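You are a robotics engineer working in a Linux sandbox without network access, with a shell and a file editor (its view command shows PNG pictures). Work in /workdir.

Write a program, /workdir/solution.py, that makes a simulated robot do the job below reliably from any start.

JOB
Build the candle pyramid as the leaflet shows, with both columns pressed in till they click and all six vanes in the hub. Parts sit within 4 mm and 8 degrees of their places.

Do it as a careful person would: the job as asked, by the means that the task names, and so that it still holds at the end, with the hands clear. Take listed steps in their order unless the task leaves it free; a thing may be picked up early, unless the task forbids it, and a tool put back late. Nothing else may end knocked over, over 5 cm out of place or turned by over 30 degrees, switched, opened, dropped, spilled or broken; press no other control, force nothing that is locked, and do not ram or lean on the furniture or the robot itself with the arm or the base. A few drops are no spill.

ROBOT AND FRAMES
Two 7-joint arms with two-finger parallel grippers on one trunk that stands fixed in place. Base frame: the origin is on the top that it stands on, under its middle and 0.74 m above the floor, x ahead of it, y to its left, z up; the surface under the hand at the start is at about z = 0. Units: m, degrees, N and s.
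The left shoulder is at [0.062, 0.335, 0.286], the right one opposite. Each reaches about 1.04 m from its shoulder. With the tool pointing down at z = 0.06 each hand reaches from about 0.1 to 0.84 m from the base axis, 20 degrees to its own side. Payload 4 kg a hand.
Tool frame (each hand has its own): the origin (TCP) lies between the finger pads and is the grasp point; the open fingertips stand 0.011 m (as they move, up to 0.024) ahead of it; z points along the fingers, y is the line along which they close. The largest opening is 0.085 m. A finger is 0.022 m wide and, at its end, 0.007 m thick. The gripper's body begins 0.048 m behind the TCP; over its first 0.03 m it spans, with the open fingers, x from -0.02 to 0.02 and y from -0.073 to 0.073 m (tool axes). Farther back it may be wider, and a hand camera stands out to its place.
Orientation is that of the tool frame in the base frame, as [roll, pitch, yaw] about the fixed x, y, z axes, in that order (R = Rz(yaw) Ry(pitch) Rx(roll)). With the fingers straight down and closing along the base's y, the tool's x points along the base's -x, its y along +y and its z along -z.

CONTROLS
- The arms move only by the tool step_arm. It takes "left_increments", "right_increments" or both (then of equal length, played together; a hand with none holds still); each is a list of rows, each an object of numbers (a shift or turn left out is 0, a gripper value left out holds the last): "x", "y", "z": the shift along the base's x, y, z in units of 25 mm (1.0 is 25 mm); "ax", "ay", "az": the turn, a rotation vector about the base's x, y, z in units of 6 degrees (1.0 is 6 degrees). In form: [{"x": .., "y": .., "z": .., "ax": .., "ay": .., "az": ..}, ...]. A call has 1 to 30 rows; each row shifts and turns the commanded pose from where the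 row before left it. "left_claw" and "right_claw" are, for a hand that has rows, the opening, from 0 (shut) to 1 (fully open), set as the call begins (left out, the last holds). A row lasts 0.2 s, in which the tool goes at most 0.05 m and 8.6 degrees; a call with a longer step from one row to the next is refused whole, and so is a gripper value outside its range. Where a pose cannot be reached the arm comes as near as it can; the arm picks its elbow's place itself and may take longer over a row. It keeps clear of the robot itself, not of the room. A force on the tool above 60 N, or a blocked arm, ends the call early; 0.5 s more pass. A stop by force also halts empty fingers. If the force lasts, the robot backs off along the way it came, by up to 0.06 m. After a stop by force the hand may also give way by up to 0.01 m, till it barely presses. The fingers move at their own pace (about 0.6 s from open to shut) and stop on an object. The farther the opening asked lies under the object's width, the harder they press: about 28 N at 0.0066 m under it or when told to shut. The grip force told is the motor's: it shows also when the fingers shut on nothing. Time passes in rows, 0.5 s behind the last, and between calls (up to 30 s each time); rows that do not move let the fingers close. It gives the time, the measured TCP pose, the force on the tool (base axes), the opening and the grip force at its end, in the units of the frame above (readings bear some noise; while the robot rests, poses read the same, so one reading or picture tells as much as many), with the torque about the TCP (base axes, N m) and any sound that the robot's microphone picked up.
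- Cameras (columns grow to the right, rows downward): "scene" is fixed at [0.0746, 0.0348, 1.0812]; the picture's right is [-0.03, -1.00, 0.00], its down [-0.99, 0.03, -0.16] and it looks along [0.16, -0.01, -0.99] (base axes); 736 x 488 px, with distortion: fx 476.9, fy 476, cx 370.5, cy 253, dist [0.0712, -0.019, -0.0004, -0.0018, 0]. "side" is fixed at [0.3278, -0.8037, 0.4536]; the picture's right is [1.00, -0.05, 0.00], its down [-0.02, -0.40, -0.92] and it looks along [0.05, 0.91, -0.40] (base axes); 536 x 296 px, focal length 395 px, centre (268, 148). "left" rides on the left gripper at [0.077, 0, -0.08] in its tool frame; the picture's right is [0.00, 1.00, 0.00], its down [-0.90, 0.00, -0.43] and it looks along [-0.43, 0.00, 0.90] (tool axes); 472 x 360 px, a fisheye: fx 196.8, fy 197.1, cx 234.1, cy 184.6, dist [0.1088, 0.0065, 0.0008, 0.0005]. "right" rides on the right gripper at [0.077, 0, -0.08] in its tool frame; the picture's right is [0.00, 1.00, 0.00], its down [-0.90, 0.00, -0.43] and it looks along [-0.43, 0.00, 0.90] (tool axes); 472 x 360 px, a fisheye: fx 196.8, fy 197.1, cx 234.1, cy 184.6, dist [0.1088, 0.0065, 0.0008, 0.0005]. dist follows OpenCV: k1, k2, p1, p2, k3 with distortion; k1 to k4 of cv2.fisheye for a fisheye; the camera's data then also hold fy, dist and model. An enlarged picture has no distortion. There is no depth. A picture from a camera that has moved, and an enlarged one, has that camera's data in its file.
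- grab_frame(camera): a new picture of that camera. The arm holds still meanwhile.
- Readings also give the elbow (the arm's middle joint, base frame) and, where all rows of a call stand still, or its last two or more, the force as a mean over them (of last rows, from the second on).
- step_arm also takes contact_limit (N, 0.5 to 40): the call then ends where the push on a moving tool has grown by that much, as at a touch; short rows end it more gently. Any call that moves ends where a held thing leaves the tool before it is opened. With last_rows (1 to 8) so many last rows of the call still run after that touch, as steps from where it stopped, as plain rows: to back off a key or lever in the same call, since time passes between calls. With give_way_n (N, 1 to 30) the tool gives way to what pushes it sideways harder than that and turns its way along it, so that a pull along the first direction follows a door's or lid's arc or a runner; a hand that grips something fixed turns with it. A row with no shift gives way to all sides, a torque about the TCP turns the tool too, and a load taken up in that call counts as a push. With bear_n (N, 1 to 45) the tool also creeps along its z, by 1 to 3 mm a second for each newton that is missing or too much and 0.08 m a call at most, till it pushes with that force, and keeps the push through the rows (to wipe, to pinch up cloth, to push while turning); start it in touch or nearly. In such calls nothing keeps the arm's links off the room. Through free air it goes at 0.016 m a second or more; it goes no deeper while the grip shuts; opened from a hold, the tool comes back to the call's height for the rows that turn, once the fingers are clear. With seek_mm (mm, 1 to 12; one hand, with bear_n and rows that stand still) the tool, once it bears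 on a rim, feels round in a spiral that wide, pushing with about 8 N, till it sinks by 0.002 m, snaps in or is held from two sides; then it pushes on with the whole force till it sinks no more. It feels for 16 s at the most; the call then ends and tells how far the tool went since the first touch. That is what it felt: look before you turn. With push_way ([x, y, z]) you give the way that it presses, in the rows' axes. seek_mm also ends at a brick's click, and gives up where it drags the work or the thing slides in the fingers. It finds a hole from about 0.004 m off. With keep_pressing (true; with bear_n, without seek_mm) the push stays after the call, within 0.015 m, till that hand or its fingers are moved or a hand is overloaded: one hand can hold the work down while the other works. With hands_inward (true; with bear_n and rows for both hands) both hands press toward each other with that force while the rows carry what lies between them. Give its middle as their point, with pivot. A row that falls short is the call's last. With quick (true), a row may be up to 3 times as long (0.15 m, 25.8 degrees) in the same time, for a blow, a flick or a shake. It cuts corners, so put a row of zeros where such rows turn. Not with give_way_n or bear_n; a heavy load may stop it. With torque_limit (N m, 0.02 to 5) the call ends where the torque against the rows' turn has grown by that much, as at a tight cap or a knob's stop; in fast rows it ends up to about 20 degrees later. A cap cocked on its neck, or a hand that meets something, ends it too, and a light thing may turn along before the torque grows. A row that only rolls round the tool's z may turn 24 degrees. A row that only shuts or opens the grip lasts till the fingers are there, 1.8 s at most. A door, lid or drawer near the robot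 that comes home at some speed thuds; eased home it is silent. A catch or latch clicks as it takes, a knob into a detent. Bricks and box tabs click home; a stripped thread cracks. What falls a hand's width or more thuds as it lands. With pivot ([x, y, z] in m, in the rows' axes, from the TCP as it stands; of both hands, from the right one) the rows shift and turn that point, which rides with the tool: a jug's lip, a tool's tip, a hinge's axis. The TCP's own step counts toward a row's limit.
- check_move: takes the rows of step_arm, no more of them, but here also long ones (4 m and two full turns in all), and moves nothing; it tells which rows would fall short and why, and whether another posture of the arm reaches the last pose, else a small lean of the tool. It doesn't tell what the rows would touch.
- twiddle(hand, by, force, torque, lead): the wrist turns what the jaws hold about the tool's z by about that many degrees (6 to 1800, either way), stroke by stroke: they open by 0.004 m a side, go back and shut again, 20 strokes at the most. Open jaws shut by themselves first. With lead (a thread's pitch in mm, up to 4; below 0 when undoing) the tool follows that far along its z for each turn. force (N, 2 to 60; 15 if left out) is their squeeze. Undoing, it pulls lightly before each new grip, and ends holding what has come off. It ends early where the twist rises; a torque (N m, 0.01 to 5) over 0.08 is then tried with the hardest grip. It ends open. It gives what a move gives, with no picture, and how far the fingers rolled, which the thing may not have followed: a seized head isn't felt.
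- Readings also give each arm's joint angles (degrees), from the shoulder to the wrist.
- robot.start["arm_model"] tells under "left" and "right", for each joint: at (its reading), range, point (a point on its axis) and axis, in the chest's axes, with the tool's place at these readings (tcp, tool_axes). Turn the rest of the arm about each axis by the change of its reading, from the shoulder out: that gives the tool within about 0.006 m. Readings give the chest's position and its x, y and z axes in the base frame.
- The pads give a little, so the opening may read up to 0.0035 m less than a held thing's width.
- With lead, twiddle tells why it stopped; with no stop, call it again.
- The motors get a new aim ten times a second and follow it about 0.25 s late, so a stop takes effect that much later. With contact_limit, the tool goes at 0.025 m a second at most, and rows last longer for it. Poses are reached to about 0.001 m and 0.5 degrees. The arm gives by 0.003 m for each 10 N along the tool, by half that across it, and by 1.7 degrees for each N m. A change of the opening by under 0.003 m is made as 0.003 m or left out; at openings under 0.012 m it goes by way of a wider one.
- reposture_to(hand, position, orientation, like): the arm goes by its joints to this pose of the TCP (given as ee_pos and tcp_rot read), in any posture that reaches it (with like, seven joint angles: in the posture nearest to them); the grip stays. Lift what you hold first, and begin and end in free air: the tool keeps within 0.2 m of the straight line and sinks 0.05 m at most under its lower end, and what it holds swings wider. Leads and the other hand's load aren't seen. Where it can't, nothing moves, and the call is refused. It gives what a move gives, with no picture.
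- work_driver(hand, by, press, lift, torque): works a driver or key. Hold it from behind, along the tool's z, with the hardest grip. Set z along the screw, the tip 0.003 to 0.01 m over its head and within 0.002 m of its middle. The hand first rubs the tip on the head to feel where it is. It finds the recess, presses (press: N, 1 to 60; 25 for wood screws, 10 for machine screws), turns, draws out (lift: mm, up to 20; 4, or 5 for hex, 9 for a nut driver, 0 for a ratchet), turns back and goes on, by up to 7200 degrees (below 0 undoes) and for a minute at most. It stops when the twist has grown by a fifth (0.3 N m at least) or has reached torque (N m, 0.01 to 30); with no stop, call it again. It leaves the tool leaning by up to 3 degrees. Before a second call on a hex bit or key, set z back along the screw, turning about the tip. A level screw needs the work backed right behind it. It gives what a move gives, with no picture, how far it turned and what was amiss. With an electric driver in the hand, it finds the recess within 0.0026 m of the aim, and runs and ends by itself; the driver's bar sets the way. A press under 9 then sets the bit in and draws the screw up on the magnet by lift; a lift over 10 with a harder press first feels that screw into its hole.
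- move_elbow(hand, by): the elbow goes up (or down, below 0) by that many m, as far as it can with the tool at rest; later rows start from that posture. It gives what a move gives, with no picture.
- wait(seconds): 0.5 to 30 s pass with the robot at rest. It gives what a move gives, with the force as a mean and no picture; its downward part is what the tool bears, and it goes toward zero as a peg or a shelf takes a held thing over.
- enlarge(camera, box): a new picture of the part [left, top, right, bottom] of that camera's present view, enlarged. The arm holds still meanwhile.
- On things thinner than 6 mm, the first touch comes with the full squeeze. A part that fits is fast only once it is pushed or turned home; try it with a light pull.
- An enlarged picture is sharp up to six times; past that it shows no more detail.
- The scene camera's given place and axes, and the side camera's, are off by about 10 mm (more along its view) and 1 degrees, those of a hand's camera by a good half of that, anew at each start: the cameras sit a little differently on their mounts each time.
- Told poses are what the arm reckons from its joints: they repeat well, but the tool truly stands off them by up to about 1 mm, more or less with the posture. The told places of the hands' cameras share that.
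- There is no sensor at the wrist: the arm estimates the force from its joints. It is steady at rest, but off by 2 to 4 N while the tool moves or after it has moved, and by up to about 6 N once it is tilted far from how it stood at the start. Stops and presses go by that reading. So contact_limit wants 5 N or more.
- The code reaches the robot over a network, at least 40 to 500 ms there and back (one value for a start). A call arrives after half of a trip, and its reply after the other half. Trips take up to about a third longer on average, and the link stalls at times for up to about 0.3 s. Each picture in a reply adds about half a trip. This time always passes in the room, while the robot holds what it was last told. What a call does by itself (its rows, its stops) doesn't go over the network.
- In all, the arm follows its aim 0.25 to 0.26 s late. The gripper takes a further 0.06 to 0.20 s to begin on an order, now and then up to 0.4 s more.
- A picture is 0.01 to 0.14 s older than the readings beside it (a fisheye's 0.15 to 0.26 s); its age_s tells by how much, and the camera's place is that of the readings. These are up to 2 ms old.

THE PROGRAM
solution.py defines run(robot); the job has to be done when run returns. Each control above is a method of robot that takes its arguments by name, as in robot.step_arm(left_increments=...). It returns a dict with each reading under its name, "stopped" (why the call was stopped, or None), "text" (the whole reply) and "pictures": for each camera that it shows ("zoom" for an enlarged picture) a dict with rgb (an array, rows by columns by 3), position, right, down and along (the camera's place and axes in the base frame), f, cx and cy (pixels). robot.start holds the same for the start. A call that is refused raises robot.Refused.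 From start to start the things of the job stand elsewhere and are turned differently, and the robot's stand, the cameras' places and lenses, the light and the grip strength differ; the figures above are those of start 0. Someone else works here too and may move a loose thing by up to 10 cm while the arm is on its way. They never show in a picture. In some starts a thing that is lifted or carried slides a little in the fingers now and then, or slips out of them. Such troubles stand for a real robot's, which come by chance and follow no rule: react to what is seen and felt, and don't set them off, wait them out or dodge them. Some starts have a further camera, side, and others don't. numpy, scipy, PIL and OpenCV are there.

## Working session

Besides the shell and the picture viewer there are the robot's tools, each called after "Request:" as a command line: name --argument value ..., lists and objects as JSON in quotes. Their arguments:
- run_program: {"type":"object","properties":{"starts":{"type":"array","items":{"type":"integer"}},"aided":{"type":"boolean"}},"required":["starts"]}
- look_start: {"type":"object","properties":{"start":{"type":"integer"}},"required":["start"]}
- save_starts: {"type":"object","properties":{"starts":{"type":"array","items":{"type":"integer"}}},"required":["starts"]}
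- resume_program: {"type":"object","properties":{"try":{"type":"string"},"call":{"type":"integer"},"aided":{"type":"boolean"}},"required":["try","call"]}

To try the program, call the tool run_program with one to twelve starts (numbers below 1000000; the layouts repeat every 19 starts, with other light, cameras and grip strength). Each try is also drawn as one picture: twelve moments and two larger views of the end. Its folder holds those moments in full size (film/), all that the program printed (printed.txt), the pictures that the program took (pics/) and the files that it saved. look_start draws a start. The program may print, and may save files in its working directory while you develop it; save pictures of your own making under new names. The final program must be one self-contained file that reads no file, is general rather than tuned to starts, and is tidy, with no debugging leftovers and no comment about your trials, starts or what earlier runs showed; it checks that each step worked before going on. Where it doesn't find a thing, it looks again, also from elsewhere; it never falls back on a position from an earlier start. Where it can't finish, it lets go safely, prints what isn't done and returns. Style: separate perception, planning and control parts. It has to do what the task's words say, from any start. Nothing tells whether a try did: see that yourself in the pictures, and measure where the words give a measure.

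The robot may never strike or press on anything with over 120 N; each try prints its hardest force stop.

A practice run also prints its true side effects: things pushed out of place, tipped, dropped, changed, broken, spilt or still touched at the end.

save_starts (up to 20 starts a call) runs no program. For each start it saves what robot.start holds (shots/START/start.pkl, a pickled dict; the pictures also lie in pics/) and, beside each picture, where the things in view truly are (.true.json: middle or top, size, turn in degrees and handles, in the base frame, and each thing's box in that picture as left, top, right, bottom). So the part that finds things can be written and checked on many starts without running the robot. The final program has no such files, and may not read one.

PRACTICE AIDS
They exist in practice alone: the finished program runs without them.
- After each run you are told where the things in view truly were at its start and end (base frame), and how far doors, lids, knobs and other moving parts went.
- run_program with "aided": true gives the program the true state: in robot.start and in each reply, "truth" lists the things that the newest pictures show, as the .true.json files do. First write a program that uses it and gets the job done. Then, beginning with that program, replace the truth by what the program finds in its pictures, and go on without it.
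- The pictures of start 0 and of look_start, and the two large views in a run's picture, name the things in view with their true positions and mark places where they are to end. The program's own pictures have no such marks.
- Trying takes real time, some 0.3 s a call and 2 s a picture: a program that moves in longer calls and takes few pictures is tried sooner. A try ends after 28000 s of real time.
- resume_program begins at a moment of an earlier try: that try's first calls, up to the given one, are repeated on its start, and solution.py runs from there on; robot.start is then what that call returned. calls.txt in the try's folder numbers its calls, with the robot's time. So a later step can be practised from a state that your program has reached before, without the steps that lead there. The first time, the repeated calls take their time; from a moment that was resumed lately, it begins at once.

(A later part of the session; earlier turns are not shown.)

Request:
run_program --starts '[19,20,21,22,23,24,25,26]'

```text
start 19: the program ran to its end; ended at 755 s after 425 calls; force stops 0; side effects: none; picture: runs/017_start19/film.png
truly, at the start (base frame, m): round pyramid base middle [0.332, 0.002, 0.015], turned -89.0 degrees; red column knob middle [0.159, -0.2, 0.009], turned 133.0 degrees; red column knob middle [0.102, -0.243, 0.009], turned 70.0 degrees; white turntable middle [0.57, -0.209, 0.095], turned -176.0 degrees; small toadstool middle [0.509, -0.014, 0.018], turned -162.0 degrees; small fir tree middle [0.218, -0.131, 0.027], turned -27.0 degrees; small fir tree middle [0.204, -0.3, 0.027], turned -117.0 degrees; red candle middle [0.379, -0.257, 0.034], turned -91.0 degrees; red candle middle [0.378, -0.312, 0.034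], turned -91.0 degrees; red candle middle [0.439, -0.258, 0.034], turned -91.0 degrees; red candle middle [0.438, -0.313, 0.034], turned -91.0 degrees; cross bar middle [0.484, 0.009, 0.005], turned -94.0 degrees; red vane hub middle [0.135, -0.126, 0.011], turned 92.0 degrees; wooden vane middle [0.422, 0.416, 0.006], turned 151.0 degrees; wooden vane middle [0.16, 0.268, 0.006], turned 6.0 degrees; wooden vane middle [0.201, 0.16, 0.007], turned -102.0 degrees
truly, at the end (base frame, m): round pyramid base middle [0.332, 0.002, 0.015], turned -89.0 degrees; red column knob middle [0.159, -0.2, 0.009], turned 133.0 degrees; red column knob middle [0.102, -0.243, 0.009], turned 70.0 degrees; white turntable middle [0.57, -0.209, 0.095], turned -176.0 degrees; small toadstool middle [0.509, -0.014, 0.018], turned -162.0 degrees; small fir tree middle [0.218, -0.131, 0.027], turned -27.0 degrees; small fir tree middle [0.204, -0.3, 0.027], turned -117.0 degrees; red candle middle [0.379, -0.257, 0.034], turned -91.0 degrees; red candle middle [0.378, -0.312, 0.034], turned -91.0 degrees; red candle middle [0.439, -0.258, 0.034], turned -91.0 degrees; red candle middle [0.438, -0.313, 0.034], turned -91.0 degrees; cross bar middle [0.485, 0.009, 0.005], turned -93.0 degrees; red vane hub middle [0.135, -0.126, 0.011], turned 92.0 degrees; wooden vane middle [0.422, 0.416, 0.006], turned 151.0 degrees; wooden vane middle [0.16, 0.268, 0.006], turned 6.0 degrees; wooden vane middle [0.201, 0.16, 0.007], turned -102.0 degrees

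start 20: the program ran to its end; ended at 2095 s after 1094 calls; force stops 0; side effects: none; picture: runs/017_start20/film.png
truly, at the start (base frame, m): round pyramid base middle [0.261, 0.06, 0.015], turned 8.0 degrees; red column knob middle [0.222, -0.313, 0.009], turned 175.0 degrees; red column knob middle [0.178, -0.288, 0.009], turned -173.0 degrees; white turntable middle [0.571, -0.196, 0.095], turned 169.0 degrees; small toadstool middle [0.572, -0.106, 0.018], turned 120.0 degrees; small fir tree middle [0.506, -0.306, 0.027], turned -4.0 degrees; small fir tree middle [0.461, -0.021, 0.027], turned 104.0 degrees; red candle middle [0.376, -0.208, 0.034], turned -94.0 degrees; red candle middle [0.372, -0.263, 0.034], turned -94.0 degrees; red candle middle [0.436, -0.212, 0.034], turned -94.0 degrees; red candle middle [0.432, -0.267, 0.034], turned -94.0 degrees; cross bar middle [0.445, 0.106, 0.005], turned 117.0 degrees; red vane hub middle [0.117, -0.124, 0.011], turned -42.0 degrees; wooden vane middle [0.28, 0.332, 0.021], turned 90.0 degrees; wooden vane middle [0.263, 0.434, 0.006], turned -17.0 degrees; wooden vane middle [0.414, 0.401, 0.007], turned 33.0 degrees
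truly, at the end (base frame, m): round pyramid base middle [0.26, 0.06, 0.015], turned 7.0 degrees; red column knob middle [0.324, 0.068, 0.161], turned 110.0 degrees; red column knob middle [0.197, 0.052, 0.16], turned 168.0 degrees; white turntable middle [0.26, 0.06, 0.099], turned 7.0 degrees; small toadstool middle [0.237, 0.07, 0.043], turned -7.0 degrees; small fir tree middle [0.263, 0.036, 0.052], turned -131.0 degrees; small fir tree middle [0.28, 0.075, 0.053], turned -115.0 degrees; red candle middle [0.223, 0.002, 0.046], turned -142.0 degrees; red candle middle [0.209, 0.108, 0.046], turned 138.0 degrees; red candle middle [0.298, 0.12, 0.046], turned -40.0 degrees; red candle middle [0.312, 0.013, 0.046], turned -50.0 degrees; cross bar middle [0.261, 0.061, 0.146], turned -172.0 degrees; red vane hub middle [0.26, 0.06, 0.189], turned 39.0 degrees; wooden vane middle [0.203, 0.081, 0.199], turned 159.0 degrees; wooden vane middle [0.269, 0.0, 0.198], turned -80.0 degrees; wooden vane middle [0.249, 0.119, 0.202], turned 99.0 degrees

start 21: the program ran to its end; ended at 1483 s after 816 calls; force stops 0; side effects: none; picture: runs/017_start21/film.png
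truly, at the start (base frame, m): round pyramid base middle [0.312, -0.099, 0.015], turned -89.0 degrees; red column knob middle [0.582, -0.329, 0.009], turned -41.0 degrees; red column knob middle [0.109, -0.273, 0.009], turned 102.0 degrees; white turntable middle [0.447, -0.252, 0.099], turned -91.0 degrees; small toadstool middle [0.246, -0.36, 0.018], turned -178.0 degrees; small fir tree middle [0.211, -0.283, 0.027], turned 80.0 degrees; small fir tree middle [0.331, -0.457, 0.027], turned 93.0 degrees; red candle middle [0.384, -0.349, 0.034], turned -91.0 degrees; red candle middle [0.383, -0.404, 0.034], turned -91.0 degrees; red candle middle [0.444, -0.35, 0.034], turned -91.0 degrees; red candle middle [0.443, -0.405, 0.034], turned -91.0 degrees; cross bar middle [0.5, 0.056, 0.005], turned -86.0 degrees; red vane hub middle [0.151, 0.124, 0.011], turned -95.0 degrees; wooden vane middle [0.214, 0.23, 0.007], turned 153.0 degrees; wooden vane middle [0.393, 0.047, 0.006], turned 163.0 degrees; wooden vane middle [0.384, 0.31, 0.007], turned 174.0 degrees
truly, at the end (base frame, m): round pyramid base middle [0.313, -0.098, 0.015], turned -88.0 degrees; red column knob middle [0.311, -0.033, 0.162], turned 50.0 degrees; red column knob middle [0.315, -0.162, 0.161], turned 98.0 degrees; white turntable middle [0.312, -0.098, 0.099], turned -146.0 degrees; small toadstool middle [0.299, -0.077, 0.044], turned -35.0 degrees; small fir tree middle [0.337, -0.097, 0.053], turned 67.0 degrees; small fir tree middle [0.301, -0.12, 0.053], turned -70.0 degrees; red candle middle [0.368, -0.141, 0.046], turned -78.0 degrees; red candle middle [0.365, -0.052, 0.046], turned -16.0 degrees; red candle middle [0.26, -0.144, 0.046], turned -16.0 degrees; red candle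 middle [0.257, -0.054, 0.046], turned 121.0 degrees; cross bar middle [0.312, -0.098, 0.146], turned -88.0 degrees; red vane hub middle [0.312, -0.098, 0.189], turned -128.0 degrees; wooden vane middle [0.253, -0.09, 0.2], turned 172.0 degrees; wooden vane middle [0.335, -0.154, 0.2], turned -68.0 degrees; wooden vane middle [0.276, -0.146, 0.2], turned -128.0 degrees

start 22: the program ran to its end; ended at 2736 s after 1343 calls; force stops 0; side effects: none; picture: runs/017_start22/film.png
truly, at the start (base frame, m): round pyramid base middle [0.341, 0.024, 0.015], turned -90.0 degrees; red column knob middle [0.027, -0.15, 0.009], turned -6.0 degrees; red column knob middle [0.182, -0.306, 0.009], turned 60.0 degrees; white turntable middle [0.452, -0.143, 0.099], turned -90.0 degrees; small toadstool middle [0.206, 0.064, 0.018], turned 47.0 degrees; small fir tree middle [0.513, -0.313, 0.027], turned -26.0 degrees; small fir tree middle [0.264, -0.329, 0.027], turned -148.0 degrees; red candle middle [0.39, -0.241, 0.034], turned -90.0 degrees; red candle middle [0.39, -0.296, 0.034], turned -90.0 degrees; red candle middle [0.45, -0.241, 0.034], turned -90.0 degrees; red candle middle [0.45, -0.296, 0.034], turned -90.0 degrees; cross bar middle [0.482, 0.041, 0.005], turned 77.0 degrees; red vane hub middle [0.613, -0.164, 0.011], turned 143.0 degrees; wooden vane middle [0.124, 0.048, 0.006], turned -77.0 degrees; wooden vane middle [0.272, 0.178, 0.021], turned -90.0 degrees; wooden vane middle [0.342, 0.303, 0.021], turned 90.0 degrees
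truly, at the end (base frame, m): round pyramid base middle [0.34, 0.025, 0.015], turned -90.0 degrees; red column knob middle [0.34, -0.039, 0.161], turned 26.0 degrees; red column knob middle [0.34, 0.088, 0.162], turned 37.0 degrees; white turntable middle [0.339, 0.025, 0.099], turned -29.0 degrees; small toadstool middle [0.328, 0.003, 0.044], turned -7.0 degrees; small fir tree middle [0.327, 0.046, 0.052], turned -51.0 degrees; small fir tree middle [0.364, 0.026, 0.053], turned 179.0 degrees; red candle middle [0.286, 0.07, 0.046], turned -48.0 degrees; red candle middle [0.393, 0.07, 0.046], turned 175.0 degrees; red candle middle [0.394, -0.02, 0.046], turned -59.0 degrees; red candle middle [0.286, -0.02, 0.046], turned 146.0 degrees; cross bar middle [0.339, 0.025, 0.146], turned 90.0 degrees; red vane hub middle [0.339, 0.026, 0.189], turned 146.0 degrees; wooden vane middle [0.335, -0.034, 0.202], turned -94.0 degrees; wooden vane middle [0.393, 0.052, 0.201], turned 26.0 degrees; wooden vane middle [0.343, 0.086, 0.198], turned 86.0 degrees

start 23: the program ran to its end; ended at 1560 s after 776 calls; force stops 0; side effects: none; picture: runs/017_start23/film.png
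truly, at the start (base frame, m): round pyramid base middle [0.323, -0.002, 0.015], turned -85.0 degrees; red column knob middle [0.507, -0.059, 0.009], turned -140.0 degrees; red column knob middle [0.219, -0.173, 0.009], turned 57.0 degrees; white turntable middle [0.546, -0.279, 0.095], turned 23.0 degrees; small toadstool middle [0.456, -0.036, 0.018], turned 141.0 degrees; small fir tree middle [0.266, -0.208, 0.027], turned -7.0 degrees; small fir tree middle [0.163, -0.164, 0.027], turned 135.0 degrees; red candle middle [0.392, -0.255, 0.034], turned -90.0 degrees; red candle middle [0.392, -0.31, 0.034], turned -90.0 degrees; red candle middle [0.452, -0.255, 0.034], turned -90.0 degrees; red candle middle [0.452, -0.31, 0.034], turned -90.0 degrees; cross bar middle [0.486, 0.058, 0.005], turned -93.0 degrees; red vane hub middle [0.053, -0.199, 0.011], turned 61.0 degrees; wooden vane middle [0.062, 0.185, 0.007], turned 32.0 degrees; wooden vane middle [0.311, 0.329, 0.007], turned -144.0 degrees; wooden vane middle [0.487, 0.362, 0.007], turned -128.0 degrees
truly, at the end (base frame, m): round pyramid base middle [0.324, -0.002, 0.015], turned -85.0 degrees; red column knob middle [0.318, 0.062, 0.16], turned -104.0 degrees; red column knob middle [0.33, -0.065, 0.16], turned 31.0 degrees; white turntable middle [0.323, -0.002, 0.099], turned -143.0 degrees; small toadstool middle [0.308, 0.018, 0.044], turned -145.0 degrees; small fir tree middle [0.314, -0.025, 0.052], turned -138.0 degrees; small fir tree middle [0.348, 0.002, 0.053], turned 77.0 degrees; red candle middle [0.274, -0.051, 0.046], turned -29.0 degrees; red candle middle [0.267, 0.039, 0.046], turned 36.0 degrees; red candle middle [0.373, 0.048, 0.046], turned -13.0 degrees; red candle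 middle [0.381, -0.041, 0.046], turned 139.0 degrees; cross bar middle [0.324, -0.002, 0.146], turned -85.0 degrees; red vane hub middle [0.323, -0.002, 0.189], turned 95.0 degrees; wooden vane middle [0.062, 0.185, 0.007], turned 32.0 degrees; wooden vane middle [0.273, -0.036, 0.199], turned -145.0 degrees; wooden vane middle [0.505, 0.321, 0.011], turned -144.0 degrees

start 24: the program ran to its end; ended at 2523 s after 1147 calls; force stops 0; side effects: none; picture: runs/017_start24/film.png
truly, at the start (base frame, m): round pyramid base middle [0.297, 0.208, 0.015], turned -92.0 degrees; red column knob middle [0.162, 0.141, 0.009], turned 28.0 degrees; red column knob middle [0.246, -0.043, 0.009], turned 53.0 degrees; white turntable middle [0.568, 0.007, 0.095], turned -141.0 degrees; small toadstool middle [0.19, -0.148, 0.018], turned 128.0 degrees; small fir tree middle [0.279, 0.045, 0.027], turned 159.0 degrees; small fir tree middle [0.406, -0.171, 0.027], turned -117.0 degrees; red candle middle [0.398, -0.051, 0.034], turned -88.0 degrees; red candle middle [0.399, -0.106, 0.034], turned -88.0 degrees; red candle middle [0.458, -0.05, 0.034], turned -88.0 degrees; red candle middle [0.459, -0.105, 0.034], turned -88.0 degrees; cross bar middle [0.42, 0.201, 0.005], turned 91.0 degrees; red vane hub middle [0.156, 0.002, 0.011], turned -32.0 degrees; wooden vane middle [0.099, 0.188, 0.006], turned 65.0 degrees; wooden vane middle [0.173, 0.363, 0.007], turned 156.0 degrees; wooden vane middle [0.331, 0.553, 0.007], turned 24.0 degrees
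truly, at the end (base frame, m): round pyramid base middle [0.296, 0.209, 0.015], turned -92.0 degrees; red column knob middle [0.299, 0.273, 0.16], turned 41.0 degrees; red column knob middle [0.294, 0.145, 0.161], turned 80.0 degrees; white turntable middle [0.296, 0.209, 0.099], turned -33.0 degrees; small toadstool middle [0.283, 0.188, 0.043], turned -58.0 degrees; small fir tree middle [0.285, 0.231, 0.053], turned -87.0 degrees; small fir tree middle [0.321, 0.208, 0.053], turned 121.0 degrees; red candle middle [0.352, 0.252, 0.046], turned -37.0 degrees; red candle middle [0.348, 0.162, 0.046], turned -76.0 degrees; red candle middle [0.241, 0.166, 0.046], turned 60.0 degrees; red candle middle [0.245, 0.256, 0.047], turned -14.0 degrees; cross bar middle [0.296, 0.209, 0.146], turned -92.0 degrees; red vane hub middle [0.295, 0.208, 0.189], turned 46.0 degrees; wooden vane middle [0.278, 0.266, 0.201], turned 106.0 degrees; wooden vane middle [0.173, 0.363, 0.007], turned 156.0 degrees; wooden vane middle [0.311, 0.15, 0.199], turned -74.0 degrees

start 25: the program ran to its end; ended at 1262 s after 607 calls; force stops 0; side effects: none; picture: runs/017_start25/film.png
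truly, at the start (base frame, m): round pyramid base middle [0.307, -0.078, 0.015], turned -90.0 degrees; red column knob middle [0.143, -0.222, 0.009], turned 30.0 degrees; red column knob middle [0.057, -0.408, 0.009], turned 7.0 degrees; white turntable middle [0.598, -0.339, 0.095], turned -143.0 degrees; small toadstool middle [0.435, -0.219, 0.009], turned -91.0 degrees; small fir tree middle [0.315, -0.494, 0.009], turned -149.0 degrees; small fir tree middle [0.177, -0.277, 0.027], turned -155.0 degrees; red candle middle [0.354, -0.367, 0.034], turned -77.0 degrees; red candle middle [0.367, -0.421, 0.034], turned -77.0 degrees; red candle middle [0.412, -0.353, 0.034], turned -77.0 degrees; red candle middle [0.425, -0.407, 0.034], turned -77.0 degrees; cross bar middle [0.466, -0.044, 0.005], turned -99.0 degrees; red vane hub middle [0.123, -0.105, 0.011], turned -52.0 degrees; wooden vane middle [0.272, 0.202, 0.021], turned 90.0 degrees; wooden vane middle [0.139, 0.201, 0.007], turned -14.0 degrees; wooden vane middle [0.342, 0.202, 0.021], turned 90.0 degrees
truly, at the end (base frame, m): round pyramid base middle [0.308, -0.077, 0.015], turned -90.0 degrees; red column knob middle [0.143, -0.222, 0.009], turned 30.0 degrees; red column knob middle [0.057, -0.408, 0.009], turned 7.0 degrees; white turntable middle [0.307, -0.077, 0.099], turned -89.0 degrees; small toadstool middle [0.319, -0.056, 0.044], turned 50.0 degrees; small fir tree middle [0.315, -0.494, 0.009], turned -149.0 degrees; small fir tree middle [0.32, -0.098, 0.053], turned 132.0 degrees; red candle middle [0.354, -0.367, 0.034], turned -76.0 degrees; red candle middle [0.367, -0.421, 0.034], turned -76.0 degrees; red candle middle [0.412, -0.353, 0.034], turned -76.0 degrees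; red candle middle [0.425, -0.407, 0.034], turned -76.0 degrees; cross bar middle [0.466, -0.044, 0.005], turned -99.0 degrees; red vane hub middle [0.123, -0.105, 0.011], turned -52.0 degrees; wooden vane middle [0.272, 0.202, 0.021], turned 90.0 degrees; wooden vane middle [0.139, 0.201, 0.007], turned -14.0 degrees; wooden vane middle [0.342, 0.202, 0.021], turned 90.0 degrees

start 26: the program ran to its end; ended at 2303 s after 1167 calls; force stops 0; side effects: none; picture: runs/017_start26/film.png
truly, at the start (base frame, m): round pyramid base middle [0.34, 0.093, 0.015], turned -90.0 degrees; red column knob middle [0.232, -0.028, 0.009], turned 141.0 degrees; red column knob middle [0.087, -0.118, 0.009], turned -151.0 degrees; white turntable middle [0.56, -0.087, 0.095], turned 38.0 degrees; small toadstool middle [0.178, 0.032, 0.018], turned 81.0 degrees; small fir tree middle [0.506, 0.031, 0.027], turned 129.0 degrees; small fir tree middle [0.237, -0.198, 0.027], turned -108.0 degrees; red candle middle [0.376, -0.176, 0.034], turned -90.0 degrees; red candle middle [0.377, -0.231, 0.034], turned -90.0 degrees; red candle middle [0.436, -0.176, 0.034], turned -90.0 degrees; red candle middle [0.437, -0.231, 0.034], turned -90.0 degrees; cross bar middle [0.48, 0.102, 0.005], turned -92.0 degrees; red vane hub middle [0.267, 0.253, 0.011], turned 72.0 degrees; wooden vane middle [0.301, 0.434, 0.021], turned 89.0 degrees; wooden vane middle [0.158, 0.15, 0.006], turned 171.0 degrees; wooden vane middle [0.371, 0.433, 0.021], turned 89.0 degrees
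truly, at the end (base frame, m): round pyramid base middle [0.34, 0.093, 0.015], turned -89.0 degrees; red column knob middle [0.34, 0.157, 0.162], turned 142.0 degrees; red column knob middle [0.342, 0.029, 0.161], turned -131.0 degrees; white turntable middle [0.34, 0.093, 0.099], turned -150.0 degrees; small toadstool middle [0.365, 0.094, 0.044], turned 112.0 degrees; small fir tree middle [0.328, 0.115, 0.052], turned 122.0 degrees; small fir tree middle [0.328, 0.072, 0.053], turned 24.0 degrees; red candle middle [0.287, 0.048, 0.046], turned 138.0 degrees; red candle middle [0.395, 0.049, 0.046], turned -110.0 degrees; red candle middle [0.393, 0.139, 0.046], turned -167.0 degrees; red candle middle [0.287, 0.138, 0.046], turned -31.0 degrees; cross bar middle [0.34, 0.093, 0.146], turned -89.0 degrees; red vane hub middle [0.34, 0.094, 0.189], turned 107.0 degrees; wooden vane middle [0.301, 0.434, 0.021], turned 89.0 degrees; wooden vane middle [0.206, 0.235, 0.006], turned 178.0 degrees; wooden vane middle [0.371, 0.433, 0.021], turned 89.0 degrees
```

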